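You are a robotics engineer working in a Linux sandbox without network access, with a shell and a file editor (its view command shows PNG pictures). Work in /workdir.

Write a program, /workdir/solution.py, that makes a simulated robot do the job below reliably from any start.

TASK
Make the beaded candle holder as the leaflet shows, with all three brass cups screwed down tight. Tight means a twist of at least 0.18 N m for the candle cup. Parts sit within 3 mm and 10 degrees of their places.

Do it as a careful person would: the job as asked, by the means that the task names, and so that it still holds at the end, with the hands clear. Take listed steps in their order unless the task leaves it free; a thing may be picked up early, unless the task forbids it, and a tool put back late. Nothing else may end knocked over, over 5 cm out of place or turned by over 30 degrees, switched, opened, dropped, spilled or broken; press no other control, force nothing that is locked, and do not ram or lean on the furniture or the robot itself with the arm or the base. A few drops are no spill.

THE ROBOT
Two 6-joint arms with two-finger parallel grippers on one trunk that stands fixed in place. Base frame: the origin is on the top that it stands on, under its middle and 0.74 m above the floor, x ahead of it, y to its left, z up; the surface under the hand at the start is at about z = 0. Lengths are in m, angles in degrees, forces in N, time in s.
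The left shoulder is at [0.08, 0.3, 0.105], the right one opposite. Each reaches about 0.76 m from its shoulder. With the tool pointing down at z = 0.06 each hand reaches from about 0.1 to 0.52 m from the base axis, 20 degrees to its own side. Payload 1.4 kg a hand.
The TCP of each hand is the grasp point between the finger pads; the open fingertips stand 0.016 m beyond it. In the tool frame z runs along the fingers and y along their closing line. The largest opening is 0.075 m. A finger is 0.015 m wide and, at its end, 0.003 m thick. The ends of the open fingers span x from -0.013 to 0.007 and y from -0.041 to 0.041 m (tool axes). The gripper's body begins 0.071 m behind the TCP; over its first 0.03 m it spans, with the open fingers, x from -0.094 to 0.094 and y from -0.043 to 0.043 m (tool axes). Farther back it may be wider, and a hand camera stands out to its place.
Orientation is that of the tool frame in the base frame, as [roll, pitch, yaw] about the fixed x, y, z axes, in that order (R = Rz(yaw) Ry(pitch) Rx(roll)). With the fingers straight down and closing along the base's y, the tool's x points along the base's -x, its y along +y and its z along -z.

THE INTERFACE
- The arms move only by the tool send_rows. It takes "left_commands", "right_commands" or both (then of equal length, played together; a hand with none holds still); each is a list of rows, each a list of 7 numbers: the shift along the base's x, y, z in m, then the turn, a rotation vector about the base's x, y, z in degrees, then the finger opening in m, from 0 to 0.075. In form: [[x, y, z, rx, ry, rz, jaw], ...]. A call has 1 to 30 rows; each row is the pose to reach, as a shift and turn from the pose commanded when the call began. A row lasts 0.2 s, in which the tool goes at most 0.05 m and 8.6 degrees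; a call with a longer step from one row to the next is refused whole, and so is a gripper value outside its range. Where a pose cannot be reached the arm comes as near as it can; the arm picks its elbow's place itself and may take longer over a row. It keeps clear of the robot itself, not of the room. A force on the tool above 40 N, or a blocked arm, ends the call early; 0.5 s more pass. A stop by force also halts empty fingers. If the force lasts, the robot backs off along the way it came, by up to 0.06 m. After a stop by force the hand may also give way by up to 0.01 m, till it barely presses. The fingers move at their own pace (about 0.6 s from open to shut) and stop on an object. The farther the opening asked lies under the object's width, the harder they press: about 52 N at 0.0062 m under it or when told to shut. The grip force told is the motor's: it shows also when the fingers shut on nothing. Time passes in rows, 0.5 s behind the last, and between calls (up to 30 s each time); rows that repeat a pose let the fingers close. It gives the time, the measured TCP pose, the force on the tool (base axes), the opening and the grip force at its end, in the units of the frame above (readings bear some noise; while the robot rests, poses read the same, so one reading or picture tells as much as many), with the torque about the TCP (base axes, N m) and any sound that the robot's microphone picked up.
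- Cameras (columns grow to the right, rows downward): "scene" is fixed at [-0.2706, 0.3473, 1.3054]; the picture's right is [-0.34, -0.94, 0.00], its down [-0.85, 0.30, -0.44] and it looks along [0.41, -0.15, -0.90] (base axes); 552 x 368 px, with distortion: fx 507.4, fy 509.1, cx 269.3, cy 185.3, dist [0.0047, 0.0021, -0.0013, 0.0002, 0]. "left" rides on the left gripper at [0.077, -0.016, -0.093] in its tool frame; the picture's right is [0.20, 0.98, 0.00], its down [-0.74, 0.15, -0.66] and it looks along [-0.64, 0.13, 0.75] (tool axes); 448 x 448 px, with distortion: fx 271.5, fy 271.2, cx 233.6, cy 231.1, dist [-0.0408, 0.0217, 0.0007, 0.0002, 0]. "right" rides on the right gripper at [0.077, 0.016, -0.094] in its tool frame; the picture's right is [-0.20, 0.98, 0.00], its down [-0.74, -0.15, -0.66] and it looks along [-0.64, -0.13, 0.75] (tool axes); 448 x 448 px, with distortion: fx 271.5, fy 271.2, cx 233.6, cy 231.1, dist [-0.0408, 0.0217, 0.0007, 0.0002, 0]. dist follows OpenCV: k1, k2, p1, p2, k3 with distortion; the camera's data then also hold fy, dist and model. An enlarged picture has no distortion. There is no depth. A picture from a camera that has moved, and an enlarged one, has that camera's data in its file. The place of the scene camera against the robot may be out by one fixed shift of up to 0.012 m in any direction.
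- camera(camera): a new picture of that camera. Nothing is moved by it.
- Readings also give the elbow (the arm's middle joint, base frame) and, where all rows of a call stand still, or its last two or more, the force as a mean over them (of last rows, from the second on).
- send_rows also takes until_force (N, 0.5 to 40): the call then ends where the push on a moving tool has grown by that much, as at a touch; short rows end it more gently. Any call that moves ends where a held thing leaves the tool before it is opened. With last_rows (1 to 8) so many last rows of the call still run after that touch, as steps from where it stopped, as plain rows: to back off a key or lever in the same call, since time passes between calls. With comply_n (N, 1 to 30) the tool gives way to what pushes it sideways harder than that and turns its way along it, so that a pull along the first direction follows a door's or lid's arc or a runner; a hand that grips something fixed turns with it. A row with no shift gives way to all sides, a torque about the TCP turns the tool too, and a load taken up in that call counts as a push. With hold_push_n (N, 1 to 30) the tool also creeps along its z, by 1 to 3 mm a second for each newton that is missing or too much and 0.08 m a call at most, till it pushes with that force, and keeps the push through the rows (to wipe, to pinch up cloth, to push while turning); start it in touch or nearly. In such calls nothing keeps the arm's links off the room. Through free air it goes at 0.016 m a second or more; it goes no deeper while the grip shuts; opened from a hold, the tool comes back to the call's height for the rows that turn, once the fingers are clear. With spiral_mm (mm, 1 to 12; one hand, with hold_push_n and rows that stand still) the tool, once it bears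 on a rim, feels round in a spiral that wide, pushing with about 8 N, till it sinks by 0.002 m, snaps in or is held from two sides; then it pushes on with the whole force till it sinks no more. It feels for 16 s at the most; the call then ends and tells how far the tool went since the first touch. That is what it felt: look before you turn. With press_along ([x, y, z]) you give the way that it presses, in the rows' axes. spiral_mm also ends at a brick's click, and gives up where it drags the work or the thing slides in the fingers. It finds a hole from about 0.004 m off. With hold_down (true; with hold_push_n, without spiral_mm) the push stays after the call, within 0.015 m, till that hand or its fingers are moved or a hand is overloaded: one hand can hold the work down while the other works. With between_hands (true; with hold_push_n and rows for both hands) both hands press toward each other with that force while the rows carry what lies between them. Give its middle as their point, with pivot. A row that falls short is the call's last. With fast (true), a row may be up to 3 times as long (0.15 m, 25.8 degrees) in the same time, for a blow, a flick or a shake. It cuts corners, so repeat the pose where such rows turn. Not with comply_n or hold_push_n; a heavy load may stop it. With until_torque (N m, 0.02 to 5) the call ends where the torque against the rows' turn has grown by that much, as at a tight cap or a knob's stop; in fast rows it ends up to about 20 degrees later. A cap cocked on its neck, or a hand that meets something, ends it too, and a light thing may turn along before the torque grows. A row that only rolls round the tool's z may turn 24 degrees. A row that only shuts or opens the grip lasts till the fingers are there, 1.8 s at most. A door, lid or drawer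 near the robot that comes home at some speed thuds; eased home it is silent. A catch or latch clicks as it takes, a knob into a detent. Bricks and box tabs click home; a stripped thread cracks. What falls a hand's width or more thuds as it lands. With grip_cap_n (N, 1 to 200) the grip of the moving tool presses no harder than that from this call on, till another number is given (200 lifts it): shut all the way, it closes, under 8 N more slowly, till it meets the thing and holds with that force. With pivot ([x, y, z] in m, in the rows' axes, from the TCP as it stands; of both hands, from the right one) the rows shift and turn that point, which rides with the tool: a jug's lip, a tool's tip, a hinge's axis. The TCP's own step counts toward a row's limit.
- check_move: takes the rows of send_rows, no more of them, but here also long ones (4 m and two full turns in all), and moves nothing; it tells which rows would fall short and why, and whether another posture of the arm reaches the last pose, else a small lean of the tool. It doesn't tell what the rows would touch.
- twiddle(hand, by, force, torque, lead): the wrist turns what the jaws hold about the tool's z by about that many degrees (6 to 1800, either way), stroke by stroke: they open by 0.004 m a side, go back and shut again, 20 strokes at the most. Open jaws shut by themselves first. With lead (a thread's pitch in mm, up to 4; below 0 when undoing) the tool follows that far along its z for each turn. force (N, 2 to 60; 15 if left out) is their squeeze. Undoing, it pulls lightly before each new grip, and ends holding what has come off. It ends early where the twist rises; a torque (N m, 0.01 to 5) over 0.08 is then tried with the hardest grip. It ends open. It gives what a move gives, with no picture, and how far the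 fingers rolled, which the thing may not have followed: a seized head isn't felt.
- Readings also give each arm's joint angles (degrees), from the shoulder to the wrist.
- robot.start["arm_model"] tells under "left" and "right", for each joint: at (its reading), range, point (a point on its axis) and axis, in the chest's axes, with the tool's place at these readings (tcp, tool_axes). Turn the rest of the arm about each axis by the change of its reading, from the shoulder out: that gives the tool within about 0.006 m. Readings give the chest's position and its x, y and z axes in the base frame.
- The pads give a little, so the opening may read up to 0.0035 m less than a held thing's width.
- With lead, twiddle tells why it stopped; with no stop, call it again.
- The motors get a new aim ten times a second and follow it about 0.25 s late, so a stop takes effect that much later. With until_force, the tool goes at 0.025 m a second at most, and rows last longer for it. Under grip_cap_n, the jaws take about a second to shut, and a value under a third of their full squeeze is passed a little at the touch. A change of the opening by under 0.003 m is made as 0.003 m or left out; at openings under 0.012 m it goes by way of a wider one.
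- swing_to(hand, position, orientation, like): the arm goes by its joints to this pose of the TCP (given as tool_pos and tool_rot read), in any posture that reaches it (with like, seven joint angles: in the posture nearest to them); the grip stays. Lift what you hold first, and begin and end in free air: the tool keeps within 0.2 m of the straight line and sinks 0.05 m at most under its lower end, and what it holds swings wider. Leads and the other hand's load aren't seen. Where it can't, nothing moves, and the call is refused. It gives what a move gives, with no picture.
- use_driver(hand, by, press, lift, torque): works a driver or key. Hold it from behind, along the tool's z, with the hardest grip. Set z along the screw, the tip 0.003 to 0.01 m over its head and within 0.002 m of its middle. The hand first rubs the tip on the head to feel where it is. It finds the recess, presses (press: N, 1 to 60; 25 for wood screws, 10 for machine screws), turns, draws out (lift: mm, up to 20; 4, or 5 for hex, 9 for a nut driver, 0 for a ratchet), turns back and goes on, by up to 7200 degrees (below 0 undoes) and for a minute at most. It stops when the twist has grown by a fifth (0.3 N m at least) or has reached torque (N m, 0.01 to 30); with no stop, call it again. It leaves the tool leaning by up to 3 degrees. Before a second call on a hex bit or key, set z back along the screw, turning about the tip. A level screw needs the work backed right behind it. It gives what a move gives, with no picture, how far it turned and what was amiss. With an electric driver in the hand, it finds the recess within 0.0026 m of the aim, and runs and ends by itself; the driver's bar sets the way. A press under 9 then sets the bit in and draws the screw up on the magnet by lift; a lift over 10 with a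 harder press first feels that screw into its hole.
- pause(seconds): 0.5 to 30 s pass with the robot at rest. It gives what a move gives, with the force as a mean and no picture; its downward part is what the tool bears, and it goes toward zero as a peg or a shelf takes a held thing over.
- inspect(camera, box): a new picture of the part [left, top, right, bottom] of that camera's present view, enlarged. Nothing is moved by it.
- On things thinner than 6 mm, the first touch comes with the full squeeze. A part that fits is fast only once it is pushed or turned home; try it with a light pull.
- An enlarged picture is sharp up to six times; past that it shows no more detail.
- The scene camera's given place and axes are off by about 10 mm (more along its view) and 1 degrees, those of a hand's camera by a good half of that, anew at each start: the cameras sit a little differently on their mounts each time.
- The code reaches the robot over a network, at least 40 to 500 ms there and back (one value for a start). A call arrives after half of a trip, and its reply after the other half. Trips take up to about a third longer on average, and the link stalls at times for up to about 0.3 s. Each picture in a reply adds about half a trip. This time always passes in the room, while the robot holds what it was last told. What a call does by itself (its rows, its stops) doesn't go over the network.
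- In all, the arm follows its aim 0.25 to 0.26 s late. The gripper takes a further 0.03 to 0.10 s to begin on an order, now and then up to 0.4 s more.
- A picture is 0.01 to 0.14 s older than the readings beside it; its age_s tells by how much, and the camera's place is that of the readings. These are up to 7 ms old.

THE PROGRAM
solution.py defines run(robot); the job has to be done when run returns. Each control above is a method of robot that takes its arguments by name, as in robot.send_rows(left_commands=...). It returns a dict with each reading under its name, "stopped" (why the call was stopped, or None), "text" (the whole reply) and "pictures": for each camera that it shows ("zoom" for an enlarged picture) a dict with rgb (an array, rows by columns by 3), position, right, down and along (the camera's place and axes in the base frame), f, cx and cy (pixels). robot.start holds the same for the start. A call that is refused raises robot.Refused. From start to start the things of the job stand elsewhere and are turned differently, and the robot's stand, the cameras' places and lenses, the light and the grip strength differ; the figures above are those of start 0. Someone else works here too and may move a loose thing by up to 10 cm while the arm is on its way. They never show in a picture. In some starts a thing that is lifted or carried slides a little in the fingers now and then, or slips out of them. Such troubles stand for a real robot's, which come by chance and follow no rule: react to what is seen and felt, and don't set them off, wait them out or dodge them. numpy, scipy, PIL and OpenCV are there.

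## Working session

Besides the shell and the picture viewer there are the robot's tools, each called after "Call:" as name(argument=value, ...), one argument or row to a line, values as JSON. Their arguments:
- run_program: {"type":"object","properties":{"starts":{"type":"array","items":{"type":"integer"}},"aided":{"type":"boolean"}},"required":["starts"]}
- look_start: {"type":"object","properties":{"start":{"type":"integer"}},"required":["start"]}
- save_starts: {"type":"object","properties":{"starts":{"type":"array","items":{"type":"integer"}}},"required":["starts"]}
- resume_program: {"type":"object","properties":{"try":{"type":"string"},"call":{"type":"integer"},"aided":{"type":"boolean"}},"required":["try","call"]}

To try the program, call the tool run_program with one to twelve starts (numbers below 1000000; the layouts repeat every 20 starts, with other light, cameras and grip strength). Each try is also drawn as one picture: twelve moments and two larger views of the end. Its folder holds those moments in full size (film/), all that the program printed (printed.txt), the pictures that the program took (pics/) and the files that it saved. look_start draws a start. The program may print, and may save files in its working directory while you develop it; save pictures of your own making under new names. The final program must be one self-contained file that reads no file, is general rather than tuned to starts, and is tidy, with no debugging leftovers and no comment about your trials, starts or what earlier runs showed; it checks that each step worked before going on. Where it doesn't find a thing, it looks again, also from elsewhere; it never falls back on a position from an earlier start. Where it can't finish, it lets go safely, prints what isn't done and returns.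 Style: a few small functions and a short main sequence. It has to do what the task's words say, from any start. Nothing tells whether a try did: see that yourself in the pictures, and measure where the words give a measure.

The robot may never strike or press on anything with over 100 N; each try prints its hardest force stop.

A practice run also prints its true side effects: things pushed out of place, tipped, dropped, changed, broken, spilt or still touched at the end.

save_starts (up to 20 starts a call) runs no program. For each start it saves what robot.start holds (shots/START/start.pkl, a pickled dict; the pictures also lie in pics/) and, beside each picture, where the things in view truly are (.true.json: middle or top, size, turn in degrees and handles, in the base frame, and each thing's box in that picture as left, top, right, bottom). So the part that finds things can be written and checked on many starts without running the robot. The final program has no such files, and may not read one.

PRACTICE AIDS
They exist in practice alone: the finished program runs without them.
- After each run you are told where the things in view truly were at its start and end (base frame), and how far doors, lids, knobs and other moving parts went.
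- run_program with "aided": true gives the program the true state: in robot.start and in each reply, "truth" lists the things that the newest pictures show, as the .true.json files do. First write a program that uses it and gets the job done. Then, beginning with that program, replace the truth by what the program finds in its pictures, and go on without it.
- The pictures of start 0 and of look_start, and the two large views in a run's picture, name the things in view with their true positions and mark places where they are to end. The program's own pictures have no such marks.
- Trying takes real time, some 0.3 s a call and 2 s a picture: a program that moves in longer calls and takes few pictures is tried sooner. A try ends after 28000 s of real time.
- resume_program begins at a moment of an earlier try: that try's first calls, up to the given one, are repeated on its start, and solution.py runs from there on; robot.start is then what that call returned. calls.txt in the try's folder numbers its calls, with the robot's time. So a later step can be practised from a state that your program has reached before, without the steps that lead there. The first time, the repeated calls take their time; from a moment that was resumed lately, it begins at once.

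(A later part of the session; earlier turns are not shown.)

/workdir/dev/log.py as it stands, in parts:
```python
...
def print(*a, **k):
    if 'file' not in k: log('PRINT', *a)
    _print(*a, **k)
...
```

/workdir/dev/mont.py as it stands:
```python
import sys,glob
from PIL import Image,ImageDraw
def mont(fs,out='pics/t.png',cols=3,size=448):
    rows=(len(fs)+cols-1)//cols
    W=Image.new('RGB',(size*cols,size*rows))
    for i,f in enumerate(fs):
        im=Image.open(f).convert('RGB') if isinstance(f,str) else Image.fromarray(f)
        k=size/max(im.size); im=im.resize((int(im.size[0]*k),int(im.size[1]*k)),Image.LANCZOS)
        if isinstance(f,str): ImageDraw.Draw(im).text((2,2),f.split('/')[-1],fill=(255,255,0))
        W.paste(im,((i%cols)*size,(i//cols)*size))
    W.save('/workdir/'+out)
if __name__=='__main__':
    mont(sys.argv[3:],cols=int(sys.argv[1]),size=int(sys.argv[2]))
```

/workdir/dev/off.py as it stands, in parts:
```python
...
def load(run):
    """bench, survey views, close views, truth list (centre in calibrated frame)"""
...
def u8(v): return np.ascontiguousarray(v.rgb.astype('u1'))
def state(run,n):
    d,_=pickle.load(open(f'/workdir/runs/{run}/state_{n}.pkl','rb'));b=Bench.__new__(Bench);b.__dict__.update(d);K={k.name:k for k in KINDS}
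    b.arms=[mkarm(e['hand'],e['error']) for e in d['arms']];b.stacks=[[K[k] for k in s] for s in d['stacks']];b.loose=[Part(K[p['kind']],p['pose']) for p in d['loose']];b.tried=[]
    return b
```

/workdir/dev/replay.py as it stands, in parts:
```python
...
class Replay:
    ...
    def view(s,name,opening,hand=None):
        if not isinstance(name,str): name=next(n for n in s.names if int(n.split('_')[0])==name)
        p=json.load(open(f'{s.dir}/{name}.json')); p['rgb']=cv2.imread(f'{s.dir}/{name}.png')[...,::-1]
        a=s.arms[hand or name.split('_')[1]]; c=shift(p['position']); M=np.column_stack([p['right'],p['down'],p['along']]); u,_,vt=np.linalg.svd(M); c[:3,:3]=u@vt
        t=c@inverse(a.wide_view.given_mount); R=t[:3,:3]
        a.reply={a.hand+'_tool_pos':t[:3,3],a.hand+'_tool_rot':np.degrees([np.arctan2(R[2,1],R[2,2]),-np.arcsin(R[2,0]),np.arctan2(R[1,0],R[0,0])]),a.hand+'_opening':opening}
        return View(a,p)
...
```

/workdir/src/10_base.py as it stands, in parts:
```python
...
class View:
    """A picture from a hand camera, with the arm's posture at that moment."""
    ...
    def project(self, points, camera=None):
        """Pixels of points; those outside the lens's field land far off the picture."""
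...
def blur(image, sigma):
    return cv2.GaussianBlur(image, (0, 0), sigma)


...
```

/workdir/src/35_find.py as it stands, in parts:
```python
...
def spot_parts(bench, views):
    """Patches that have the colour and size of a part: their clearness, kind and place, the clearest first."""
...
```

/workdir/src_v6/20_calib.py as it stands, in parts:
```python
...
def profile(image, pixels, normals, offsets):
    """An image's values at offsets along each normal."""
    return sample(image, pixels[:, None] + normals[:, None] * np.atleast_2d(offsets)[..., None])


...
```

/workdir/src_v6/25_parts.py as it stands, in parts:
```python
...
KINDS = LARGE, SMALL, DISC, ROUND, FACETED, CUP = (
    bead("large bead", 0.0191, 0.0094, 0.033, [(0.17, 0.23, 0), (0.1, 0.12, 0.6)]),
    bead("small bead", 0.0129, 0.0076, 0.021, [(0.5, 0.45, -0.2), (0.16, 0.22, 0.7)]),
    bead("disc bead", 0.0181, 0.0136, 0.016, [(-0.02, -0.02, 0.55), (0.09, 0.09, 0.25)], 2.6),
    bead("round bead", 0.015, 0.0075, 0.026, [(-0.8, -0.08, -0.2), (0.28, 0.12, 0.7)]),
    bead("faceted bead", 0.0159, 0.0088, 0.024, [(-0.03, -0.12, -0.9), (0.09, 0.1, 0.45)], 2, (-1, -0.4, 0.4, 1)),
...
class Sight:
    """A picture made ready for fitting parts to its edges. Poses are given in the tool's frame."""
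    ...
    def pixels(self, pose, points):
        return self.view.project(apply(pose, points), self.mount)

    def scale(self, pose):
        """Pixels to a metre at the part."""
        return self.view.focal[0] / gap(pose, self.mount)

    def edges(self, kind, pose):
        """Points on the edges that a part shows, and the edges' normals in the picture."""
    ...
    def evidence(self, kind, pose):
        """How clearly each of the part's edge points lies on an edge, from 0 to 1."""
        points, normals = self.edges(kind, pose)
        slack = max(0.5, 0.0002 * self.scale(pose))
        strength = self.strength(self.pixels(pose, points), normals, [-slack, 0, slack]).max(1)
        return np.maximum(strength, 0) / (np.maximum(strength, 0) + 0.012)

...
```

```bash
cd /workdir; cat dev/log.py dev/wrap.py dev/build.sh dev/strip.py dev/ed.py; ls runs | tail -5; ls runs/$(ls runs | tail -1); cat dev/t72.py; cat dev/replay.py
```

```text
_R = None; _T = {}
def tilt_of(pose): return angle_between(pose[:3, 2], Z)
def _fmt(x):
    if isinstance(x, np.ndarray): return '[' + ' '.join('%.1f' % v for v in x.ravel()) + ']'
    if isinstance(x, (float, np.floating)): return '%.4f' % x if abs(x) < .1 else '%.2f' % x
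    return str(x)
_LOG = open('log.txt', 'w')
def log(*a, show=None, site=None, truth=None, state=None, short=None):
    a = list(a)
    if short is not None:
        a = [l[:200] for l in short.split('\n') if 'short' in l or 'reach' in l or 'sound' in l or 'heard' in l]
        if not a: return
    if state is not None: save_state(state)
    if show:
        s, k, p = show; im = np.ascontiguousarray(s.view.rgb.astype('u1'))
        for u in s.pixels(p, s.edges(k, p)[0]):
            if abs(u).max() < 3e3: cv2.circle(im, (int(u[0] * 16), int(u[1] * 16)), 16, (255, 0, 0), -1, cv2.LINE_AA, 4)
        cv2.imwrite(f'fit_{_R.n:04d}.jpg', im[..., ::-1])
        pickle.dump((dict(s.view.__dict__, arm=s.view.arm.hand, error=s.view.arm.error, load=None, rgb=cv2.imencode('.png', s.view.rgb.astype('u1'))[1]), k.name, p), open(f'fit_{_R.n:04d}.pkl', 'wb'))
    if site:
        marks, p = site; v = marks[-1].view; im = np.ascontiguousarray(v.rgb.astype('u1'))
        for m in marks:
            if m.view is v:
                for u, e in zip(m.pixels, m.misfit(p, v.camera())):
                    cv2.circle(im, (int(u[0] * 16), int(u[1] * 16)), 16, (255, 0, 0) if abs(e) > 1.2 else (0, 0, 255), -1, cv2.LINE_AA, 4)
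        cv2.imwrite(f'site_{_R.n:04d}.jpg', im[..., ::-1])
    if truth and _R.truth:
        arm, rod = truth
        for t in _R.truth:
            if t['name'] == 'slate foot': _T['foot'] = t
        L = [t for t in _R.truth if arm.load and t['name'] == arm.load.kind.name]
        if L and 'foot' in _T:
            f = _T['foot']; tip = apply(level_pose([*f['centre'][:2], f['yaw'] + 90]), RODS[rod])
            t = min(L, key=lambda t: np.linalg.norm(t['centre'] - tip))
            a += ['TRUE', (t['centre'] - tip - Z * arm.load.kind.height / 2) * 1e3, t['tilt'], t['yaw'], 'foot', np.array([*f['centre'][:2], f['yaw']]) * [1e3, 1e3, 1]]
    print(_R.n, *map(_fmt, a), file=_LOG, flush=True)
def keep_site(bench, views, rod):
    V = [dict(v.__dict__, arm=v.arm.hand, error=v.arm.error, load=v.load and (v.load.kind.name, v.load.pose), rgb=cv2.imencode('.png', v.rgb.astype('u1'))[1]) for v in views]
    pickle.dump((bench.foot, [[k.name for k in s] for s in bench.stacks], rod, V), open(f'keep_{_R.n:04d}.pkl', 'wb'))
_print = print
def print(*a, **k):
    if 'file' not in k: log('PRINT', *a)
    _print(*a, **k)
def save_state(bench, extra=None):
    d = dict(bench.__dict__, arms=[{k: v for k, v in a.__dict__.items() if k not in ('robot', 'reply', 'wide_view')} for a in bench.arms])
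    d['wide'] = [dict(a.wide_view.__dict__, arm=None, rgb=np.zeros((448, 1))) for a in bench.arms]
    d['loose'] = [dict(p.__dict__, kind=p.kind.name) for p in bench.loose]
    d['lookouts'] = None
    d['stacks'] = [[k.name for k in s] for s in bench.stacks]
    pickle.dump((d, extra), open(f'state_{_R.n}.pkl', 'wb'))
def load_state(run, n):
    d, extra = pickle.load(open(f'/workdir/runs/{run}/state_{n}.pkl', 'rb'))
    bench = Bench.__new__(Bench); K = {k.name: k for k in KINDS}
    bench.__dict__.update(d); bench.arms = []
    for e, w in zip(d['arms'], d['wide']):
        a = Arm.__new__(Arm); a.__dict__.update(e, robot=_R, reply=_R.r.pause(seconds=.5))
        a.wide_view = View.__new__(View); a.wide_view.__dict__.update(w, arm=a); bench.arms.append(a)
    _R.n += 2; bench.lookouts = itertools.cycle((0.8, 0.9, 1))
    bench.stacks = [[K[k] for k in s] for s in d['stacks']]
    bench.loose = [Part(K[p['kind']], p['pose']) for p in d['loose']]
    return bench
_run = run
def run(robot):
    global _R, Bench, survey, ORDER
    _R = Counted(robot)
    if robot.start['time_s'] > 1:
        name, n = open('/workdir/dev/resume.txt').read().split()
        _R.n = int(n); b = load_state(name, int(n)); _add = add_part; done = [sum(map(len, b.stacks))]
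        def add(bench, kind, rod, again):
            if done[0] > 0: done[0] -= 1
            else: _add(bench, kind, rod, again)
        globals().update(add_part=add, Bench=lambda r: b, survey=lambda b: None)
    _run(_R)
    log('END', _R.last.get('time_s'))


# ======== development only
import pickle, os, time
np.set_printoptions(precision=4, suppress=True, linewidth=170)
class Counted:
    def __init__(s, robot, n=0): s.r, s.n, s.start, s.Refused, s.truth, s.last = robot, n, robot.start, robot.Refused, robot.start.get('truth'), robot.start
    def __getattr__(s, name):
        def call(**k):
            s.n += 1
            r = getattr(s.r, name)(**k)
            if r.get('truth'): s.truth = r['truth']
            s.last = r
            return r
        return call
def dump_views(views, name='views.pkl'):
    pickle.dump([dict(v.__dict__, arm=v.arm.hand, error=v.arm.error, rgb=v.rgb.astype('u1')) for v in views], open(name, 'wb'))
#!/bin/bash
# build.sh [extra files]: src/*.py + extras -> solution.py
cd /workdir; cat src/*.py "$@" > solution.py; python -m pyflakes solution.py 2>/dev/null | head; python -m py_compile solution.py
"""src/*.py without the log(...) statements -> /workdir/solution.py"""
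import ast, glob, re, sys
text = ''.join(open(f).read() for f in sorted(glob.glob('/workdir/src/*.py')))
lines, drop = text.split('\n'), set()
for node in ast.walk(ast.parse(text)):
    if isinstance(node, ast.Expr) and isinstance(node.value, ast.Call) and getattr(node.value.func, 'id', '') == 'log':
        drop |= set(range(node.lineno - 1, node.end_lineno))
text = '\n'.join(l for n, l in enumerate(lines) if n not in drop)
tree = ast.parse(text)
open(sys.argv[1] if sys.argv[1:] else '/workdir/solution.py', 'w').write(text)
print(len(text.split('\n')), 'lines')
for n, l in enumerate(text.split('\n')):
    if len(l) > 120: print('long', n + 1, len(l), l.strip()[:70])
names = re.findall(r'[A-Za-z_]\w*', text)
for node in ast.walk(tree):
    if isinstance(node, (ast.FunctionDef, ast.ClassDef)) and names.count(node.name) < 2 and node.name[:2] != '__': print('unused', node.name)
    if isinstance(node, ast.FunctionDef):
        loads = {x.id for x in ast.walk(node) if isinstance(x, ast.Name) and isinstance(x.ctx, ast.Load)}
        stores = {x.id for x in ast.walk(node) if isinstance(x, ast.Name) and isinstance(x.ctx, ast.Store)} | {a.arg for a in node.args.args}
        if stores - loads - {'_', 'self'}: print('unused in', node.name, stores - loads - {'_', 'self'})
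        if node.end_lineno - node.lineno > 24: print('big', node.name, node.end_lineno - node.lineno + 1)
    if isinstance(node, ast.Attribute) and isinstance(node.ctx, ast.Store) and names.count(node.attr) < 2: print('unused attr', node.attr)
for node in tree.body:
    if isinstance(node, ast.Assign):
        for x in ast.walk(node):
            if isinstance(x, ast.Name) and isinstance(x.ctx, ast.Store) and names.count(x.id) < 2: print('unused const', x.id)
import builtins
defined = {x.id for x in ast.walk(tree) if isinstance(x, ast.Name) and isinstance(x.ctx, ast.Store)} | {x.name for x in ast.walk(tree) if isinstance(x, (ast.FunctionDef, ast.ClassDef, ast.ExceptHandler))} | {x.arg for x in ast.walk(tree) if isinstance(x, ast.arg)} | set(dir(builtins)) | {'np', 'cv2', 'itertools'}
print('undefined', {x.id for x in ast.walk(tree) if isinstance(x, ast.Name)} - defined)
def sub(f,*pairs):
    s=open('/workdir/'+f).read()
    for a,b in zip(pairs[::2],pairs[1::2]):
        assert s.count(a)==1,(f,a,s.count(a))
        s=s.replace(a,b)
    open('/workdir/'+f,'w').write(s)
059_start291
068_start276
068_start300
068_start383
068_start417
calls.txt
film
film.png
fit_0071.jpg
fit_0071.pkl
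fit_0077.jpg
fit_0077.pkl
fit_0080.jpg
fit_0080.pkl
fit_0085.jpg
fit_0085.pkl
fit_0091.jpg
fit_0091.pkl
fit_0103.jpg
fit_0103.pkl
fit_0107.jpg
fit_0107.pkl
fit_0112.jpg
fit_0112.pkl
fit_0120.jpg
fit_0120.pkl
fit_0123.jpg
fit_0123.pkl
fit_0128.jpg
fit_0128.pkl
fit_0132.jpg
fit_0132.pkl
fit_0143.jpg
fit_0143.pkl
fit_0147.jpg
fit_0147.pkl
fit_0154.jpg
fit_0154.pkl
fit_0157.jpg
fit_0157.pkl
fit_0161.jpg
fit_0161.pkl
fit_0167.jpg
fit_0167.pkl
fit_0177.jpg
fit_0177.pkl
fit_0181.jpg
fit_0181.pkl
fit_0188.jpg
fit_0188.pkl
fit_0191.jpg
fit_0191.pkl
fit_0196.jpg
fit_0196.pkl
fit_0201.jpg
fit_0201.pkl
fit_0209.jpg
fit_0209.pkl
fit_0212.jpg
fit_0212.pkl
fit_0220.jpg
fit_0220.pkl
fit_0223.jpg
fit_0223.pkl
fit_0228.jpg
fit_0228.pkl
fit_0234.jpg
fit_0234.pkl
fit_0245.jpg
fit_0245.pkl
fit_0249.jpg
fit_0249.pkl
fit_0257.jpg
fit_0257.pkl
fit_0260.jpg
fit_0260.pkl
fit_0265.jpg
fit_0265.pkl
fit_0267.jpg
fit_0267.pkl
fit_0277.jpg
fit_0277.pkl
fit_0281.jpg
fit_0281.pkl
fit_0284.jpg
fit_0284.pkl
fit_0291.jpg
fit_0291.pkl
fit_0300.jpg
fit_0300.pkl
fit_0307.jpg
fit_0307.pkl
fit_0310.jpg
fit_0310.pkl
fit_0315.jpg
fit_0315.pkl
fit_0320.jpg
fit_0320.pkl
fit_0329.jpg
fit_0329.pkl
fit_0333.jpg
fit_0333.pkl
fit_0340.jpg
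fit_0340.pkl
fit_0343.jpg
fit_0343.pkl
fit_0401.jpg
fit_0401.pkl
fit_0404.jpg
fit_0404.pkl
fit_0407.jpg
fit_0407.pkl
fit_0460.jpg
fit_0460.pkl
fit_0463.jpg
fit_0463.pkl
fit_0466.jpg
fit_0466.pkl
fit_0519.jpg
fit_0519.pkl
fit_0522.jpg
fit_0522.pkl
fit_0525.jpg
fit_0525.pkl
fit_0578.jpg
fit_0578.pkl
fit_0581.jpg
fit_0581.pkl
fit_0584.jpg
fit_0584.pkl
fit_0637.jpg
fit_0637.pkl
fit_0640.jpg
fit_0640.pkl
fit_0643.jpg
fit_0643.pkl
fit_0696.jpg
fit_0696.pkl
fit_0699.jpg
fit_0699.pkl
fit_0702.jpg
fit_0702.pkl
fit_0755.jpg
fit_0755.pkl
fit_0758.jpg
fit_0758.pkl
fit_0761.jpg
fit_0761.pkl
fit_0814.jpg
fit_0814.pkl
fit_0817.jpg
fit_0817.pkl
fit_0820.jpg
fit_0820.pkl
fit_0873.jpg
fit_0873.pkl
fit_0876.jpg
fit_0876.pkl
fit_0879.jpg
fit_0879.pkl
fit_0882.jpg
fit_0882.pkl
fit_0891.jpg
fit_0891.pkl
fit_0894.jpg
fit_0894.pkl
fit_0899.jpg
fit_0899.pkl
fit_0902.jpg
fit_0902.pkl
fit_0911.jpg
fit_0911.pkl
fit_0914.jpg
fit_0914.pkl
fit_0923.jpg
fit_0923.pkl
fit_0926.jpg
fit_0926.pkl
fit_0931.jpg
fit_0931.pkl
fit_0937.jpg
fit_0937.pkl
fit_0946.jpg
fit_0946.pkl
fit_0949.jpg
fit_0949.pkl
fit_0959.jpg
fit_0959.pkl
fit_0962.jpg
fit_0962.pkl
fit_0967.jpg
fit_0967.pkl
fit_0970.jpg
fit_0970.pkl
fit_0977.jpg
fit_0977.pkl
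fit_0980.jpg
fit_0980.pkl
fit_0986.jpg
fit_0986.pkl
fit_0989.jpg
fit_0989.pkl
fit_0994.jpg
fit_0994.pkl
fit_0998.jpg
fit_0998.pkl
fit_1090.jpg
fit_1090.pkl
fit_1093.jpg
fit_1093.pkl
fit_1099.jpg
fit_1099.pkl
fit_1102.jpg
fit_1102.pkl
fit_1107.jpg
fit_1107.pkl
fit_1110.jpg
fit_1110.pkl
fit_1197.jpg
fit_1197.pkl
fit_1200.jpg
fit_1200.pkl
fit_1207.jpg
fit_1207.pkl
fit_1211.jpg
fit_1211.pkl
fit_1216.jpg
fit_1216.pkl
fit_1219.jpg
fit_1219.pkl
fit_1321.jpg
fit_1321.pkl
log.txt
pics
printed.txt
site_0080.jpg
site_0084.jpg
site_0102.jpg
site_0123.jpg
site_0127.jpg
site_0142.jpg
site_0157.jpg
site_0160.jpg
site_0176.jpg
site_0191.jpg
site_0195.jpg
site_0208.jpg
site_0223.jpg
site_0227.jpg
site_0244.jpg
site_0260.jpg
site_0264.jpg
site_0276.jpg
site_0310.jpg
site_0314.jpg
site_0328.jpg
site_0397.jpg
site_0400.jpg
site_0403.jpg
site_0406.jpg
site_0456.jpg
site_0459.jpg
site_0462.jpg
site_0465.jpg
site_0515.jpg
site_0518.jpg
site_0521.jpg
site_0524.jpg
site_0574.jpg
site_0577.jpg
site_0580.jpg
site_0583.jpg
site_0633.jpg
site_0636.jpg
site_0639.jpg
site_0642.jpg
site_0692.jpg
site_0695.jpg
site_0698.jpg
site_0701.jpg
site_0751.jpg
site_0754.jpg
site_0757.jpg
site_0760.jpg
site_0810.jpg
site_0813.jpg
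site_0816.jpg
site_0819.jpg
site_0869.jpg
site_0872.jpg
site_0875.jpg
site_0878.jpg
site_0894.jpg
site_0898.jpg
site_0910.jpg
site_0926.jpg
site_0930.jpg
site_0945.jpg
site_0962.jpg
site_0966.jpg
site_0976.jpg
site_0989.jpg
site_0993.jpg
site_1089.jpg
site_1102.jpg
site_1106.jpg
site_1196.jpg
site_1211.jpg
site_1215.jpg
site_1320.jpg
solution.py
state_103.pkl
state_1090.pkl
state_1197.pkl
state_143.pkl
state_177.pkl
state_209.pkl
state_245.pkl
state_277.pkl
state_329.pkl
state_68.pkl
state_911.pkl
state_946.pkl
state_977.pkl
"""survey offline with/without white balance and under picture stress: python t72.py PART MODE"""
from replay import *
RUNS=[(d.split('/')[-1][:3],int(d.split('start')[-1])) for r in os.environ.get('RUNS','057 058 059').split() for d in sorted(glob.glob(f'/workdir/runs/{r}_start*'))]
mode=sys.argv[2]; K={k.name:k for k in KINDS}
for run_,start in [r for r in RUNS if r[1]>=int(os.environ.get('FROM',0))][int(sys.argv[1])::2]:
    R=Replay(run_,start); rng=np.random.default_rng(start); T=true_foot(start); b=R.b; note=''
    if mode not in('raw','wb'):
        S={h:dict(g=np.exp(rng.normal(0,.09,3)) if 'c' in mode else np.ones(3),k=rng.choice([.6,1.45]) if 'b' in mode else 1,s=1.1 if 's' in mode else 0,n=6 if 'n' in mode else 0) for h in SHOULDER}
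        note=[(s['g'].round(2),s['k']) for s in S.values()]
        def view(name,opening,hand=None,_v=R.view):
            v=_v(name,opening,hand); s=S[v.arm.hand]; im=blur(v.rgb,s['s']) if s['s'] else v.rgb
            v.rgb=np.float32(np.clip(im*s['g']*s['k']+rng.normal(0,1,im.shape)*s['n'],0,255).round()); return v
        R.view=view
    R.survey(False); V=R.views[:]
    n=[i for i,v in enumerate(V) if v.arm is b.arms[1]]; last=next((i for i in n if i+1 not in n)); V=V[:last+1]
    if mode!='raw':
        for a in b.arms: a.gains=colour_gains([v for v in V if v.arm is a][:len(LOOKOUTS[a.hand])])
    own=[spot_foot([v for v in V if v.arm is a])[0] for a in b.arms]
    try: b.foot,b.board=calibrate(b.arms,V,R.tips)
    except Trouble as e: print(start,'TROUBLE',e,own,note); continue
    sh=[share_of_rods([v for v in V if v.arm is a],b.foot,rod_points()) for a in b.arms]
    b.leaflet=spot_leaflet(b,V); F=spot_parts(b,V); list_parts(b,V)
    TT=[t for t in truth(start) if t['name'] in K]; TT=[(K[t['name']],apply(b.foot,np.array(t['centre'])-[*T,0])) for t in TT]
    good=lambda k,p:any(k is q and np.hypot(*(p-c)[:2])<.02 for q,c in TT)
    tr=[c for c,k,p in F if good(k,p)]; fa=[c for c,k,p in F if not good(k,p)]
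    print(start,'BAD' if min(sh)<.6 else 'ok','rods %.2f %.2f'%tuple(sh),'foot %.2f %.2f'%tuple(own),'tips',len(R.tips),'parts',sum(good(p.kind,p.pose[:3,3]) for p in b.loose),'of',len(b.loose),len(TT),'true>=%.2f false<=%.2f'%(min(tr),max(fa,default=0)),'leaflet',(apply(inverse(b.foot),b.leaflet[:3,3])[:2]*1e3).round(),note,flush=True)
import os; os.environ['OMP_NUM_THREADS']=os.environ['OPENBLAS_NUM_THREADS']='1'
"""rebuild views of an unaided run from its pictures: R=Replay(run,start)"""
from off import *
import os
cv2.setNumThreads(1)
class Dummy:
    def __init__(s,start): s.start=start
class Replay:
    def __init__(s,run,start):
        s.dir=f'/workdir/runs/{run}_start{start}/pics'; st=pickle.load(open(f'/workdir/shots/{start}/start.pkl','rb'))
        s.b=Bench(Dummy(st)); s.arms={a.hand:a for a in s.b.arms}
        s.names=sorted((f[:-4] for f in os.listdir(s.dir) if f.endswith('png') and not f.startswith('000')),key=lambda f:int(f.split('_')[0]))
    def view(s,name,opening,hand=None):
        if not isinstance(name,str): name=next(n for n in s.names if int(n.split('_')[0])==name)
        p=json.load(open(f'{s.dir}/{name}.json')); p['rgb']=cv2.imread(f'{s.dir}/{name}.png')[...,::-1]
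        a=s.arms[hand or name.split('_')[1]]; c=shift(p['position']); M=np.column_stack([p['right'],p['down'],p['along']]); u,_,vt=np.linalg.svd(M); c[:3,:3]=u@vt
        t=c@inverse(a.wide_view.given_mount); R=t[:3,:3]
        a.reply={a.hand+'_tool_pos':t[:3,3],a.hand+'_tool_rot':np.degrees([np.arctan2(R[2,1],R[2,2]),-np.arcsin(R[2,0]),np.arctan2(R[1,0],R[0,0])]),a.hand+'_opening':opening}
        return View(a,p)
    def survey(s,fit=True):
        views,tips,hand,z,op=[],[],None,[],.075
        for n in s.names:
            k=n.split('_')[1]
            if k=='zoom':
                if len(tips)>=2 : break
                z.append(s.view(n,(.016,.038,.06)[len(z)],hand))
                if len(z)==3: tips.append(fingertips_in(z)); z=[]; op=.06
            else:
                if k!=hand: op=.075
                hand=k; views.append(s.view(n,op))
        s.views,s.tips=views,sum(tips,[])
        if not fit: return
        s.b.foot,s.b.board=calibrate(s.b.arms,views,s.tips); s.b.leaflet=spot_leaflet(s.b,views)
def draw(sight,kind,pose):
    im=u8(sight.view); dots(im,sight.pixels(pose,sight.edges(kind,pose)[0])); return im

RUNS=[(d.split('/')[-1][:3],int(d.split('start')[-1])) for r in ('032','039','040','044','046','049') for d in sorted(glob.glob(f'/workdir/runs/{r}_start*'))]
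def true_foot(start):
    for c in('scene','left','right'):
        for t in json.load(open(f'/workdir/shots/{start}/pics/000_{c}.true.json'))['things']:
            if t['name']=='slate foot': return np.array(t['centre'][:2])
```

```bash
cd /workdir; grep -n "log(\|dump\|keep(" src/*.py | head -50; cat dev/t74.py
```

```text
src/10_base.py:284:            log(short=self.reply["text"])
src/10_base.py:331:            log("  lower", (self.pose() - pose)[:3, 3] * 1e3, self.force(), (stopped or "")[:60])
src/20_calib.py:118:    log("  rods", shown - 12, expected - 12, shown / expected)
src/35_find.py:10:    red, green, blue = np.moveaxis(np.log(view.colours() + 8), -1, 0)
src/40_survey.py:110:    log("  site", values[:3] * 1e3, values[3:], len(misfit(values)), (abs(misfit(values)) < 0.7).sum(), np.median(abs(misfit(values))), site=(marks, moved(values)))
src/40_survey.py:126:    log("  foot", bench.foot[:3, 3] * 1e3, bearing(bench.foot[:3, 0]), place * [1e3, 1e3, 1])
src/40_survey.py:130:    log("  foot", bench.foot[:3, 3] * 1e3, bearing(bench.foot[:3, 0]))
src/60_handle.py:16:    log("  find", kind.name, (apply(tool, pose[:3, 3]) - point) * 1e3, tilt_of(tool @ pose), share, show=(sight, kind, pose))
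src/60_handle.py:51:    log("  load", pose[:3, 3] * 1e3, (pose - before)[:3, 3] * 1e3, angle_between(pose[:3, 2], before[:3, 2]), share,
src/60_handle.py:91:        log("pick", part.kind.name, grasp.arm.hand, part.pose[:3, 3] * 1e3, grasp.jaw * 1e3, too_high * 1e3, np.degrees(np.arccos(-grasp.pose[2, 2])), twist_of(grasp.arm, grasp.pose))
src/60_handle.py:127:    log("stand", place * 1e3, tilt_of(arm.pose() @ arm.load.pose))
src/70_assemble.py:35:    log("  est", *[hole_at(arm, s, rod) * 1e3 for s in (bench.foot, first, site, site)], heading, truth=(arm, rod))
src/70_assemble.py:37:    log("  aligned", hole_at(arm, site, rod) * 1e3, truth=(arm, rod))
src/70_assemble.py:53:            log("  push", hole_at(arm, site, rod) * 1e3, pressed * 1e3, arm.force(), truth=(arm, rod))
src/70_assemble.py:73:        log("  bottom", hole * 1e3, truth=(arm, rod))
src/70_assemble.py:90:    log("  slide", drop * 1e3, to_seat * 1e3)
src/70_assemble.py:95:            log("HELD UP", further * 1e3)
src/70_assemble.py:123:            log("SEEN", kind.name, rod, (pose - seat)[:3, 3] * 1e3)
src/70_assemble.py:176:        log("  stroke", self.turned, np.array(self.arm.reply[self.arm.hand + "_moment"]) * 100, self.arm.force(), self.arm.opening(), (self.arm.pose() - self.pose(self.heading()))[:3, 3] * 1e3, (stopped or "")[:50], truth=(self.arm, self.rod))
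src/70_assemble.py:186:            log("   step", found[-1], self.heading(), self.arm.force(), self.arm.opening(), truth=(self.arm, self.rod))
src/70_assemble.py:187:        log("  twists", friction, np.array(found) * 100, truth=(self.arm, self.rod))
src/80_main.py:40:        log("STEP", kind.name, rod, state=bench)
import glob,cv2,numpy as np,sys
rows=[]
for d in glob.glob('/workdir/shots/*'):
    s=int(d.split('/')[-1])
    for h in('left','right'):
        im=cv2.imread(f'{d}/pics/000_{h}.png')
        if im is None: continue
        im=im[...,::-1].astype('f4'); L=np.log(cv2.GaussianBlur(im,(0,0),1)+1); g=im.mean(2)
        hp=g-cv2.GaussianBlur(g,(0,0),1.5); gr=lambda s:np.percentile(np.hypot(*np.gradient(cv2.GaussianBlur(g,(0,0),s))),99.7)
        rows.append((s,h=='right',np.median(L[...,0]-L[...,1]),np.median(L[...,1]-L[...,2]),np.median(g),np.median(abs(hp)),gr(.5)/gr(2.5),(im.max(2)>253).mean()))
R=np.array(rows); print(len(R))
for lay in range(20):
    for h in(0,1):
        m=(R[:,0]%20==lay)&(R[:,1]==h); R[m,2:4]-=np.median(R[m,2:4],axis=0); R[m,4]/=np.median(R[m,4])
R=np.c_[R,R[:,3]-R[:,2]]
for c,n in list(enumerate('r-g g-b light grain sharp burnt green'.split(),2)):
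    o=R[:,c].argsort(); f=lambda i:'%d%s:%.2f'%(R[i,0],'LR'[int(R[i,1])],R[i,c])
    print(n,'median %.2f'%np.median(R[:,c]),'low',*map(f,o[:6]),'high',*map(f,o[-6:]))
```

```bash
cd /workdir/dev; cat off.py; cat > t75.py <<'E'
"""share with and without the burnt-out edge points, on saved fits"""
from replay import *
K={k.name:k for k in KINDS}
class A: pass
for d in sys.argv[1:]:
    rows=[]
    for f in sorted(glob.glob(f'/workdir/runs/{d}/fit_*.pkl')):
        e,k,p=pickle.load(open(f,'rb')); a=A(); a.hand=e['arm']; a.error=e['error']; a.gains=np.ones(3)
        v=View.__new__(View); v.__dict__.update(e,arm=a,rgb=cv2.imdecode(e['rgb'],1).astype('f4'))
        s=Sight(v); k=K[k]; pts,n=s.edges(k,p); ev=s.evidence(k,p)
        px=s.pixels(p,pts); w=max(1.5,0.0006*s.scale(p))
        lum=blur(v.rgb,.9)
        low=profile(lum,px,n,[-w,0,w]).min(1)
        out=[]
        for lev,fn in((245,np.min),(245,np.mean),(235,np.mean)):
            b=fn(low,axis=-1)>lev
            out+=[b.mean(),ev[~b].sum()/max((~b).sum(),30,.7*len(b))]
        old=ev.sum()/max(len(ev),30)
        rows.append((int(f[-8:-4]),a.hand[0],k.name,old,*out,np.median(v.rgb)))
        if old<.72 or out[3]-old>.05: print(d,rows[-1][:3],'old %.2f | %.2f %.2f | %.2f %.2f | %.2f %.2f | med %.0f'%rows[-1][3:])
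E
python t75.py 068_start383 068_start417
```

```text
"""offline helpers: exec src, rebuild views"""
import glob,pickle,sys,time,json
sys.path.insert(0,'/workdir/dev')
from mont import mont
for f in sorted(glob.glob('/workdir/src/*.py')): exec(compile(open(f).read(),f,'exec'))
def log(*a,**k): pass
np.set_printoptions(precision=4,suppress=True,linewidth=170)
def mkarm(h,err=None):
    a=Arm.__new__(Arm);a.hand=h;a.error=np.zeros(17) if err is None else err;a.load=None;a.gains=np.ones(3,'f4');return a
def mkview(d,arms):
    v=View.__new__(View);v.__dict__.update(d);v.arm=arms[d['arm']];v.load=None;v.rgb=d['rgb'].astype('f4');return v
def dots(im,U,c=(255,0,0),k=1):
    for u in np.reshape(U,(-1,2)):
        if abs(u).max()<5e3: cv2.circle(im,(int(round(u[0]*16)),int(round(u[1]*16))),k*16,c,-1,cv2.LINE_AA,4)
def truth(s):
    L={}
    for c in('scene','left','right'):
        for t in json.load(open(f'/workdir/shots/{s%20}/pics/000_{c}.true.json'))['things']: L[t['name'],tuple(t['centre'])]=t
    return list(L.values())
def load(run):
    """bench, survey views, close views, truth list (centre in calibrated frame)"""
    f=sorted(glob.glob(f'/workdir/runs/{run}/state_*.pkl'),key=lambda f:int(f.split('_')[-1][:-4]))[0]
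    d,T=pickle.load(open(f,'rb'));b=Bench.__new__(Bench);b.__dict__.update(d)
    arms={e['hand']:mkarm(e['hand'],e['error']) for e in d['arms']};b.arms=list(arms.values());b.loose=[]
    V=[mkview(x,arms) for x in pickle.load(open(f'/workdir/runs/{run}/views.pkl','rb'))]
    try: C=[mkview(x,arms) for x in pickle.load(open(f'/workdir/runs/{run}/close.pkl','rb'))]
    except FileNotFoundError: C=[]
    tf=[t for t in T if t['name']=='slate foot'][0]['centre']
    for t in T: t['p']=apply(b.foot,np.array(t['centre'])-[tf[0],tf[1],0])
    return b,V,C,T
def u8(v): return np.ascontiguousarray(v.rgb.astype('u1'))
def state(run,n):
    d,_=pickle.load(open(f'/workdir/runs/{run}/state_{n}.pkl','rb'));b=Bench.__new__(Bench);b.__dict__.update(d);K={k.name:k for k in KINDS}
    b.arms=[mkarm(e['hand'],e['error']) for e in d['arms']];b.stacks=[[K[k] for k in s] for s in d['stacks']];b.loose=[Part(K[p['kind']],p['pose']) for p in d['loose']];b.tried=[]
    return b
068_start383 (71, 'l', 'large bead') old 0.23 | 0.00 0.23 | 0.00 0.23 | 0.00 0.23 | med 98
068_start383 (123, 'l', 'large bead') old 0.41 | 0.00 0.41 | 0.00 0.41 | 0.00 0.41 | med 122
068_start383 (126, 'l', 'large bead') old 0.25 | 0.00 0.25 | 0.00 0.25 | 0.00 0.25 | med 120
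068_start383 (129, 'l', 'large bead') old 0.26 | 0.00 0.26 | 0.00 0.26 | 0.00 0.26 | med 138
068_start383 (167, 'r', 'large bead') old 0.49 | 0.43 0.68 | 0.46 0.66 | 0.48 0.64 | med 254
068_start383 (221, 'r', 'large bead') old 0.16 | 0.01 0.16 | 0.44 0.20 | 0.48 0.20 | med 254
068_start383 (224, 'r', 'large bead') old 0.11 | 0.01 0.11 | 0.53 0.09 | 0.69 0.08 | med 254
068_start383 (227, 'r', 'large bead') old 0.16 | 0.17 0.19 | 0.29 0.21 | 0.29 0.21 | med 254
068_start383 (269, 'r', 'large bead') old 0.50 | 0.39 0.70 | 0.44 0.68 | 0.47 0.65 | med 254
068_start383 (322, 'l', 'large bead') old 0.22 | 0.00 0.22 | 0.00 0.22 | 0.00 0.22 | med 152
068_start383 (325, 'l', 'large bead') old 0.30 | 0.00 0.30 | 0.00 0.30 | 0.00 0.30 | med 139
068_start383 (328, 'l', 'large bead') old 0.21 | 0.00 0.21 | 0.00 0.21 | 0.00 0.21 | med 140
068_start383 (333, 'r', 'large bead') old 0.52 | 0.35 0.74 | 0.44 0.69 | 0.47 0.66 | med 254
068_start383 (386, 'l', 'large bead') old 0.21 | 0.00 0.21 | 0.00 0.21 | 0.00 0.21 | med 141
068_start383 (389, 'l', 'large bead') old 0.29 | 0.00 0.29 | 0.00 0.29 | 0.00 0.29 | med 141
068_start383 (392, 'l', 'large bead') old 0.23 | 0.00 0.23 | 0.00 0.23 | 0.00 0.23 | med 134
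068_start383 (461, 'r', 'disc bead') old 0.64 | 0.15 0.75 | 0.33 0.77 | 0.48 0.64 | med 251
068_start383 (514, 'l', 'disc bead') old 0.44 | 0.00 0.44 | 0.00 0.44 | 0.00 0.44 | med 155
068_start383 (517, 'l', 'disc bead') old 0.40 | 0.00 0.40 | 0.00 0.40 | 0.00 0.40 | med 152
068_start383 (520, 'l', 'disc bead') old 0.32 | 0.00 0.32 | 0.00 0.32 | 0.00 0.32 | med 161
068_start383 (556, 'r', 'round bead') old 0.82 | 0.06 0.86 | 0.09 0.87 | 0.15 0.88 | med 255
068_start383 (564, 'r', 'round bead') old 0.80 | 0.11 0.89 | 0.12 0.90 | 0.12 0.90 | med 202
068_start383 (567, 'r', 'round bead') old 0.74 | 0.16 0.88 | 0.16 0.88 | 0.19 0.89 | med 204
068_start383 (572, 'r', 'round bead') old 0.79 | 0.11 0.88 | 0.11 0.88 | 0.12 0.89 | med 213
068_start383 (576, 'r', 'round bead') old 0.82 | 0.06 0.87 | 0.08 0.88 | 0.09 0.88 | med 202
068_start383 (586, 'r', 'round bead') old 0.71 | 0.00 0.71 | 0.00 0.71 | 0.05 0.71 | med 254
068_start383 (687, 'r', 'small bead') old 0.77 | 0.11 0.85 | 0.15 0.87 | 0.19 0.88 | med 254
068_start383 (697, 'r', 'small bead') old 0.69 | 0.21 0.87 | 0.21 0.87 | 0.21 0.87 | med 229
068_start383 (702, 'r', 'small bead') old 0.74 | 0.18 0.89 | 0.18 0.89 | 0.18 0.89 | med 213
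068_start383 (708, 'r', 'small bead') old 0.72 | 0.18 0.87 | 0.18 0.87 | 0.18 0.87 | med 229
068_start383 (716, 'r', 'small bead') old 0.65 | 0.14 0.75 | 0.18 0.78 | 0.26 0.80 | med 254
068_start383 (719, 'r', 'small bead') old 0.67 | 0.12 0.76 | 0.15 0.78 | 0.19 0.79 | med 254
068_start383 (781, 'l', 'candle cup') old 0.37 | 0.00 0.37 | 0.00 0.37 | 0.00 0.37 | med 166
068_start383 (784, 'l', 'candle cup') old 0.57 | 0.00 0.57 | 0.00 0.57 | 0.00 0.57 | med 149
068_start383 (787, 'l', 'candle cup') old 0.67 | 0.00 0.67 | 0.00 0.67 | 0.00 0.67 | med 164
068_start417 (161, 'r', 'large bead') old 0.76 | 0.10 0.84 | 0.12 0.85 | 0.12 0.85 | med 155
068_start417 (167, 'r', 'large bead') old 0.82 | 0.08 0.87 | 0.08 0.87 | 0.08 0.87 | med 146
068_start417 (260, 'r', 'round bead') old 0.81 | 0.09 0.88 | 0.10 0.89 | 0.12 0.90 | med 117
068_start417 (333, 'r', 'disc bead') old 0.69 | 0.14 0.80 | 0.15 0.80 | 0.38 0.77 | med 232
068_start417 (343, 'r', 'disc bead') old 0.61 | 0.27 0.82 | 0.27 0.82 | 0.32 0.81 | med 199
068_start417 (401, 'l', 'disc bead') old 0.21 | 0.00 0.21 | 0.00 0.21 | 0.00 0.21 | med 138
068_start417 (404, 'l', 'disc bead') old 0.23 | 0.00 0.23 | 0.00 0.23 | 0.00 0.23 | med 134
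068_start417 (407, 'l', 'disc bead') old 0.19 | 0.00 0.19 | 0.00 0.19 | 0.00 0.19 | med 142
068_start417 (460, 'l', 'disc bead') old 0.39 | 0.00 0.39 | 0.00 0.39 | 0.00 0.39 | med 148
068_start417 (463, 'l', 'disc bead') old 0.44 | 0.00 0.44 | 0.00 0.44 | 0.00 0.44 | med 131
068_start417 (466, 'l', 'disc bead') old 0.17 | 0.00 0.17 | 0.00 0.17 | 0.00 0.17 | med 146
068_start417 (519, 'l', 'disc bead') old 0.37 | 0.00 0.37 | 0.00 0.37 | 0.00 0.37 | med 142
068_start417 (522, 'l', 'disc bead') old 0.23 | 0.00 0.23 | 0.00 0.23 | 0.00 0.23 | med 148
068_start417 (525, 'l', 'disc bead') old 0.24 | 0.00 0.24 | 0.00 0.24 | 0.00 0.24 | med 143
068_start417 (578, 'l', 'disc bead') old 0.20 | 0.00 0.20 | 0.00 0.20 | 0.00 0.20 | med 132
068_start417 (581, 'l', 'disc bead') old 0.43 | 0.00 0.43 | 0.00 0.43 | 0.00 0.43 | med 151
068_start417 (584, 'l', 'disc bead') old 0.26 | 0.00 0.26 | 0.00 0.26 | 0.00 0.26 | med 148
068_start417 (637, 'l', 'disc bead') old 0.21 | 0.00 0.21 | 0.00 0.21 | 0.00 0.21 | med 155
068_start417 (640, 'l', 'disc bead') old 0.36 | 0.00 0.36 | 0.00 0.36 | 0.00 0.36 | med 132
068_start417 (643, 'l', 'disc bead') old 0.22 | 0.00 0.22 | 0.00 0.22 | 0.00 0.22 | med 136
068_start417 (696, 'l', 'disc bead') old 0.40 | 0.00 0.40 | 0.00 0.40 | 0.00 0.40 | med 131
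068_start417 (699, 'l', 'disc bead') old 0.42 | 0.00 0.42 | 0.00 0.42 | 0.00 0.42 | med 141
068_start417 (702, 'l', 'disc bead') old 0.18 | 0.00 0.18 | 0.00 0.18 | 0.00 0.18 | med 143
068_start417 (755, 'l', 'disc bead') old 0.22 | 0.00 0.22 | 0.00 0.22 | 0.00 0.22 | med 138
068_start417 (758, 'l', 'disc bead') old 0.45 | 0.00 0.45 | 0.00 0.45 | 0.00 0.45 | med 144
068_start417 (761, 'l', 'disc bead') old 0.26 | 0.00 0.26 | 0.00 0.26 | 0.00 0.26 | med 138
068_start417 (814, 'l', 'disc bead') old 0.22 | 0.00 0.22 | 0.00 0.22 | 0.00 0.22 | med 134
068_start417 (817, 'l', 'disc bead') old 0.24 | 0.00 0.24 | 0.00 0.24 | 0.00 0.24 | med 133
068_start417 (820, 'l', 'disc bead') old 0.18 | 0.00 0.18 | 0.00 0.18 | 0.00 0.18 | med 142
068_start417 (873, 'l', 'disc bead') old 0.19 | 0.00 0.19 | 0.00 0.19 | 0.00 0.19 | med 127
068_start417 (876, 'l', 'disc bead') old 0.32 | 0.00 0.32 | 0.00 0.32 | 0.00 0.32 | med 132
068_start417 (879, 'l', 'disc bead') old 0.22 | 0.00 0.22 | 0.00 0.22 | 0.00 0.22 | med 144
```

```bash
cd /workdir; grep -n "PRINT\|stand\|STEP\|pick" runs/068_start417/log.txt | sed -n 1,60p | cut -c1-150; ls runs/068_start417/pics | grep png | sort -n | awk -F_ '$1>335 && $1<470' | tr '\n' ' '; grep -n "^78[0-9] \|^77[0-9] " runs/068_start383/log.txt | cut -c1-170
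```

```text
3:68 STEP large bead 0
5:71 pick large bead left [367.9 325.1 28.6] 52.20 2.38 25.03 3.38
30:103 STEP large bead 1
33:112 pick large bead left [171.0 -89.2 16.6] 52.20 3.60 25.43 0.75
57:143 STEP large bead 2
59:147 pick large bead right [239.8 -203.4 16.6] 52.20 3.01 24.52 30.97
82:177 STEP small bead 0
84:181 pick small bead left [398.2 422.1 22.6] 39.80 2.86 24.93 0.84
105:209 STEP disc bead 1
107:212 pick disc bead left [366.5 493.1 8.1] 50.20 2.90 24.99 3.93
131:245 STEP round bead 2
133:249 pick round bead right [466.1 -9.6 25.1] 44.00 0.89 23.94 3.90
156:277 STEP round bead 1
159:284 pick round bead left [186.5 214.0 15.0] 44.00 0.40 1.70 34.02
163:295 stand [260.0 180.3 29.0] 22.14
165:300 pick round bead left [253.3 180.6 25.0] 44.00 1.51 24.70 18.93
187:329 STEP disc bead 2
189:333 pick disc bead right [439.1 -223.4 8.2] 50.20 2.16 25.23 3.17
193:343 PRINT Trouble: the disc bead is not clearly seen in the fingers
195:348 stand [179.7 -119.7 9.9] 0.38
209:407 PRINT Trouble: no disc bead is to be seen
223:466 PRINT Trouble: no disc bead is to be seen
237:525 PRINT Trouble: no disc bead is to be seen
251:584 PRINT Trouble: no disc bead is to be seen
265:643 PRINT Trouble: no disc bead is to be seen
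279:702 PRINT Trouble: no disc bead is to be seen
293:761 PRINT Trouble: no disc bead is to be seen
307:820 PRINT Trouble: no disc bead is to be seen
322:882 pick disc bead left [179.9 -122.1 8.1] 50.20 3.48 25.16 1.03
344:911 STEP faceted bead 2
346:914 pick faceted bead left [265.8 477.9 12.2] 45.80 0.97 23.73 2.24
368:946 STEP small bead 2
370:949 pick small bead left [264.2 242.7 22.6] 39.80 0.58 24.49 5.85
391:977 STEP candle cup 0
393:980 pick candle cup left [239.7 93.2 30.0] 41.60 1.13 25.26 1.77
441:1090 STEP candle cup 1
443:1093 pick candle cup left [195.1 -4.2 18.1] 41.60 1.96 25.33 0.22
492:1197 STEP candle cup 2
494:1200 pick candle cup left [191.1 382.9 18.1] 41.60 -0.42 34.18 30.62
342_zoom.png 349_zoom.png 352_left.png 353_zoom.png 357_left.png 358_zoom.png 363_zoom.png 371_left.png 372_zoom.png 377_zoom.png 384_zoom.png 386_right.png 387_zoom.png 399_left.png 401_left.png 403_left.png 405_left.png 407_left.png 409_left.png 411_left.png 414_left.png 416_left.png 418_left.png 420_left.png 422_left.png 426_right.png 428_right.png 430_right.png 432_right.png 434_right.png 437_right.png 439_right.png 441_right.png 443_right.png 447_left.png 448_zoom.png 450_left.png 451_zoom.png 454_left.png 455_zoom.png 461_left.png 463_left.png 465_left.png 467_left.png 469_left.png 329:777   foot [353.0 136.2 0.0] -0.14 [356.0 136.0 -0.1]
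330:777   site [-3.0 -0.0 1.4] [0.1 0.5 0.1] 1932 1354 0.50
331:777   rods 9 16 0.75
332:777   foot [352.6 136.1 0.0] -0.0799
333:780   site [2.4 -1.1 2.7] [0.3 0.0 -0.0] 383 242 0.52
334:780   rods 3 4 0.94
335:781   find candle cup [2.1 -1.9 8.1] 17.46 0.37
336:783   site [2.4 -1.0 2.7] [-0.0 0.1 -0.3] 318 247 0.36
337:783   rods 2 4 0.88
338:784   find candle cup [-10.4 2.1 12.9] 11.35 0.57
339:786   site [2.3 -0.5 2.8] [0.4 0.2 0.1] 508 372 0.46
340:786   rods 3 3 1.00
341:787   find candle cup [-10.3 -4.4 6.7] 16.72 0.67
```

```bash
cd /workdir/dev; cp -r ../src ../src_v7; cat > t76.py <<'E'
from replay import *
def rounds(run,start,st):
    R=Replay(run,start); b=state(f'{run}_start{start}',st)
    d,_=pickle.load(open(f'/workdir/runs/{run}_start{start}/state_{st}.pkl','rb'))
    for a,e in zip(R.b.arms,d['arms']): a.error,a.gains=e['error'],e['gains']
    b.arms=R.b.arms
    G=[[]]
    for n in R.names:
        if n.endswith('zoom'): G.append([])
        else: G[-1].append(n)
    return R,b,[g for g in G if len(g)>18][1:]
if __name__=='__main__':
  R,b,G=rounds('068',417,329)
  for g in G[:3]:
    V=[R.view(n,.05) for n in g[:21]]
    print([ (v.arm.hand[0],int(np.median(v.rgb))) for v in V])
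    print([(round(float(c),2),k.name[:4],(p[:2]*1e3).round()) for c,k,p in spot_parts(b,V)])
    print([(round(float(c),2),k.name[:4],(p[:2]*1e3).round()) for c,k,p in spot_parts(b,[v for v in V if v.arm.hand=='left'])])
  ims=[]
  for v in V:
    im=u8(v); u=v.project(np.array([.1797,-.12,.008]))
    if 0<u[0]<448 and 0<u[1]<448: cv2.circle(im,(int(u[0]),int(u[1])),45,(255,0,0),1); ims.append(im)
  while len(ims)%4: ims.append(ims[0]*0)
  cv2.imwrite('/workdir/pics/t.png',np.vstack([np.hstack(ims[i:i+4]) for i in range(0,len(ims),4)])[...,::-1])
E
python t76.py
```

```text
[('l', 88), ('l', 92), ('l', 94), ('l', 111), ('l', 107), ('l', 111), ('l', 84), ('l', 93), ('l', 104), ('l', 104), ('l', 101), ('l', 93), ('r', 221), ('r', 185), ('r', 182), ('r', 220), ('r', 202), ('r', 213), ('r', 179), ('r', 187), ('r', 165)]
[(0.61, 'cand', array([194.,  -2.])), (0.6, 'cand', array([190., 382.])), (0.55, 'cand', array([238.,  96.])), (0.51, 'face', array([258., 472.])), (0.46, 'smal', array([258., 242.])), (0.2, 'face', array([598., 378.])), (0.19, 'face', array([214., 102.])), (0.18, 'face', array([164., 390.])), (0.17, 'face', array([ 158., -134.])), (0.17, 'disc', array([ 180., -116.])), (0.17, 'face', array([104., 608.])), (0.16, 'face', array([ 218., -156.])), (0.16, 'face', array([658., -82.])), (0.15, 'face', array([658., 378.])), (0.15, 'face', array([180.,  24.]))]
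[(0.61, 'cand', array([188., 382.])), (0.61, 'cand', array([194.,   0.])), (0.53, 'face', array([258., 472.])), (0.52, 'cand', array([238.,  98.])), (0.5, 'smal', array([258., 244.])), (0.44, 'disc', array([ 182., -114.])), (0.28, 'face', array([182.,  24.])), (0.28, 'face', array([214., 106.])), (0.21, 'face', array([596., 378.])), (0.21, 'face', array([164., 390.])), (0.18, 'disc', array([474., 100.])), (0.16, 'larg', array([618., 624.])), (0.15, 'face', array([658., 378.])), (0.15, 'face', array([168., -90.]))]
[('l', 92), ('l', 96), ('l', 101), ('l', 116), ('l', 119), ('l', 115), ('l', 94), ('l', 99), ('l', 97), ('l', 104), ('l', 114), ('l', 103), ('r', 200), ('r', 195), ('r', 174), ('r', 213), ('r', 210), ('r', 251), ('r', 169), ('r', 175), ('r', 186)]
[(0.61, 'cand', array([194.,  -2.])), (0.61, 'cand', array([190., 380.])), (0.55, 'cand', array([238.,  96.])), (0.51, 'face', array([258., 472.])), (0.44, 'smal', array([258., 242.])), (0.2, 'face', array([ 70., 560.])), (0.18, 'disc', array([ 182., -116.])), (0.17, 'face', array([214., 108.])), (0.17, 'face', array([164., 392.])), (0.17, 'face', array([644., -82.])), (0.17, 'face', array([592., 384.])), (0.17, 'face', array([ 158., -134.]))]
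[(0.61, 'cand', array([190., 380.])), (0.61, 'cand', array([194.,   0.])), (0.53, 'face', array([258., 472.])), (0.52, 'cand', array([238.,  96.])), (0.49, 'smal', array([258., 244.])), (0.42, 'disc', array([ 180., -114.])), (0.28, 'face', array([180.,  24.])), (0.27, 'face', array([214., 108.])), (0.19, 'face', array([164., 390.])), (0.19, 'face', array([166., -92.])), (0.18, 'face', array([590., 384.])), (0.17, 'face', array([216.,  22.])), (0.16, 'larg', array([604., 656.])), (0.16, 'disc', array([476., 106.])), (0.15, 'larg', array([226., 280.]))]
[('l', 97), ('l', 88), ('l', 102), ('l', 108), ('l', 114), ('l', 104), ('l', 98), ('l', 87), ('l', 101), ('l', 104), ('l', 106), ('l', 99), ('r', 222), ('r', 204), ('r', 203), ('r', 203), ('r', 206), ('r', 232), ('r', 186), ('r', 184), ('r', 176)]
[(0.61, 'cand', array([194.,  -2.])), (0.6, 'cand', array([190., 382.])), (0.54, 'cand', array([238.,  96.])), (0.5, 'face', array([258., 472.])), (0.45, 'smal', array([256., 242.])), (0.2, 'face', array([600., 380.])), (0.19, 'face', array([214., 104.])), (0.18, 'face', array([164., 390.])), (0.18, 'face', array([658., -82.])), (0.17, 'face', array([ 158., -134.])), (0.16, 'disc', array([ 180., -114.])), (0.16, 'face', array([178., -26.]))]
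[(0.61, 'cand', array([190., 382.])), (0.6, 'cand', array([194.,   0.])), (0.53, 'face', array([258., 472.])), (0.52, 'cand', array([238.,  98.])), (0.49, 'smal', array([256., 244.])), (0.44, 'disc', array([ 182., -114.])), (0.27, 'disc', array([ 538., -338.])), (0.27, 'face', array([182.,  24.])), (0.25, 'face', array([214., 108.])), (0.2, 'face', array([598., 380.])), (0.2, 'face', array([164., 390.])), (0.17, 'disc', array([476.,  96.])), (0.15, 'larg', array([226., 280.]))]
```

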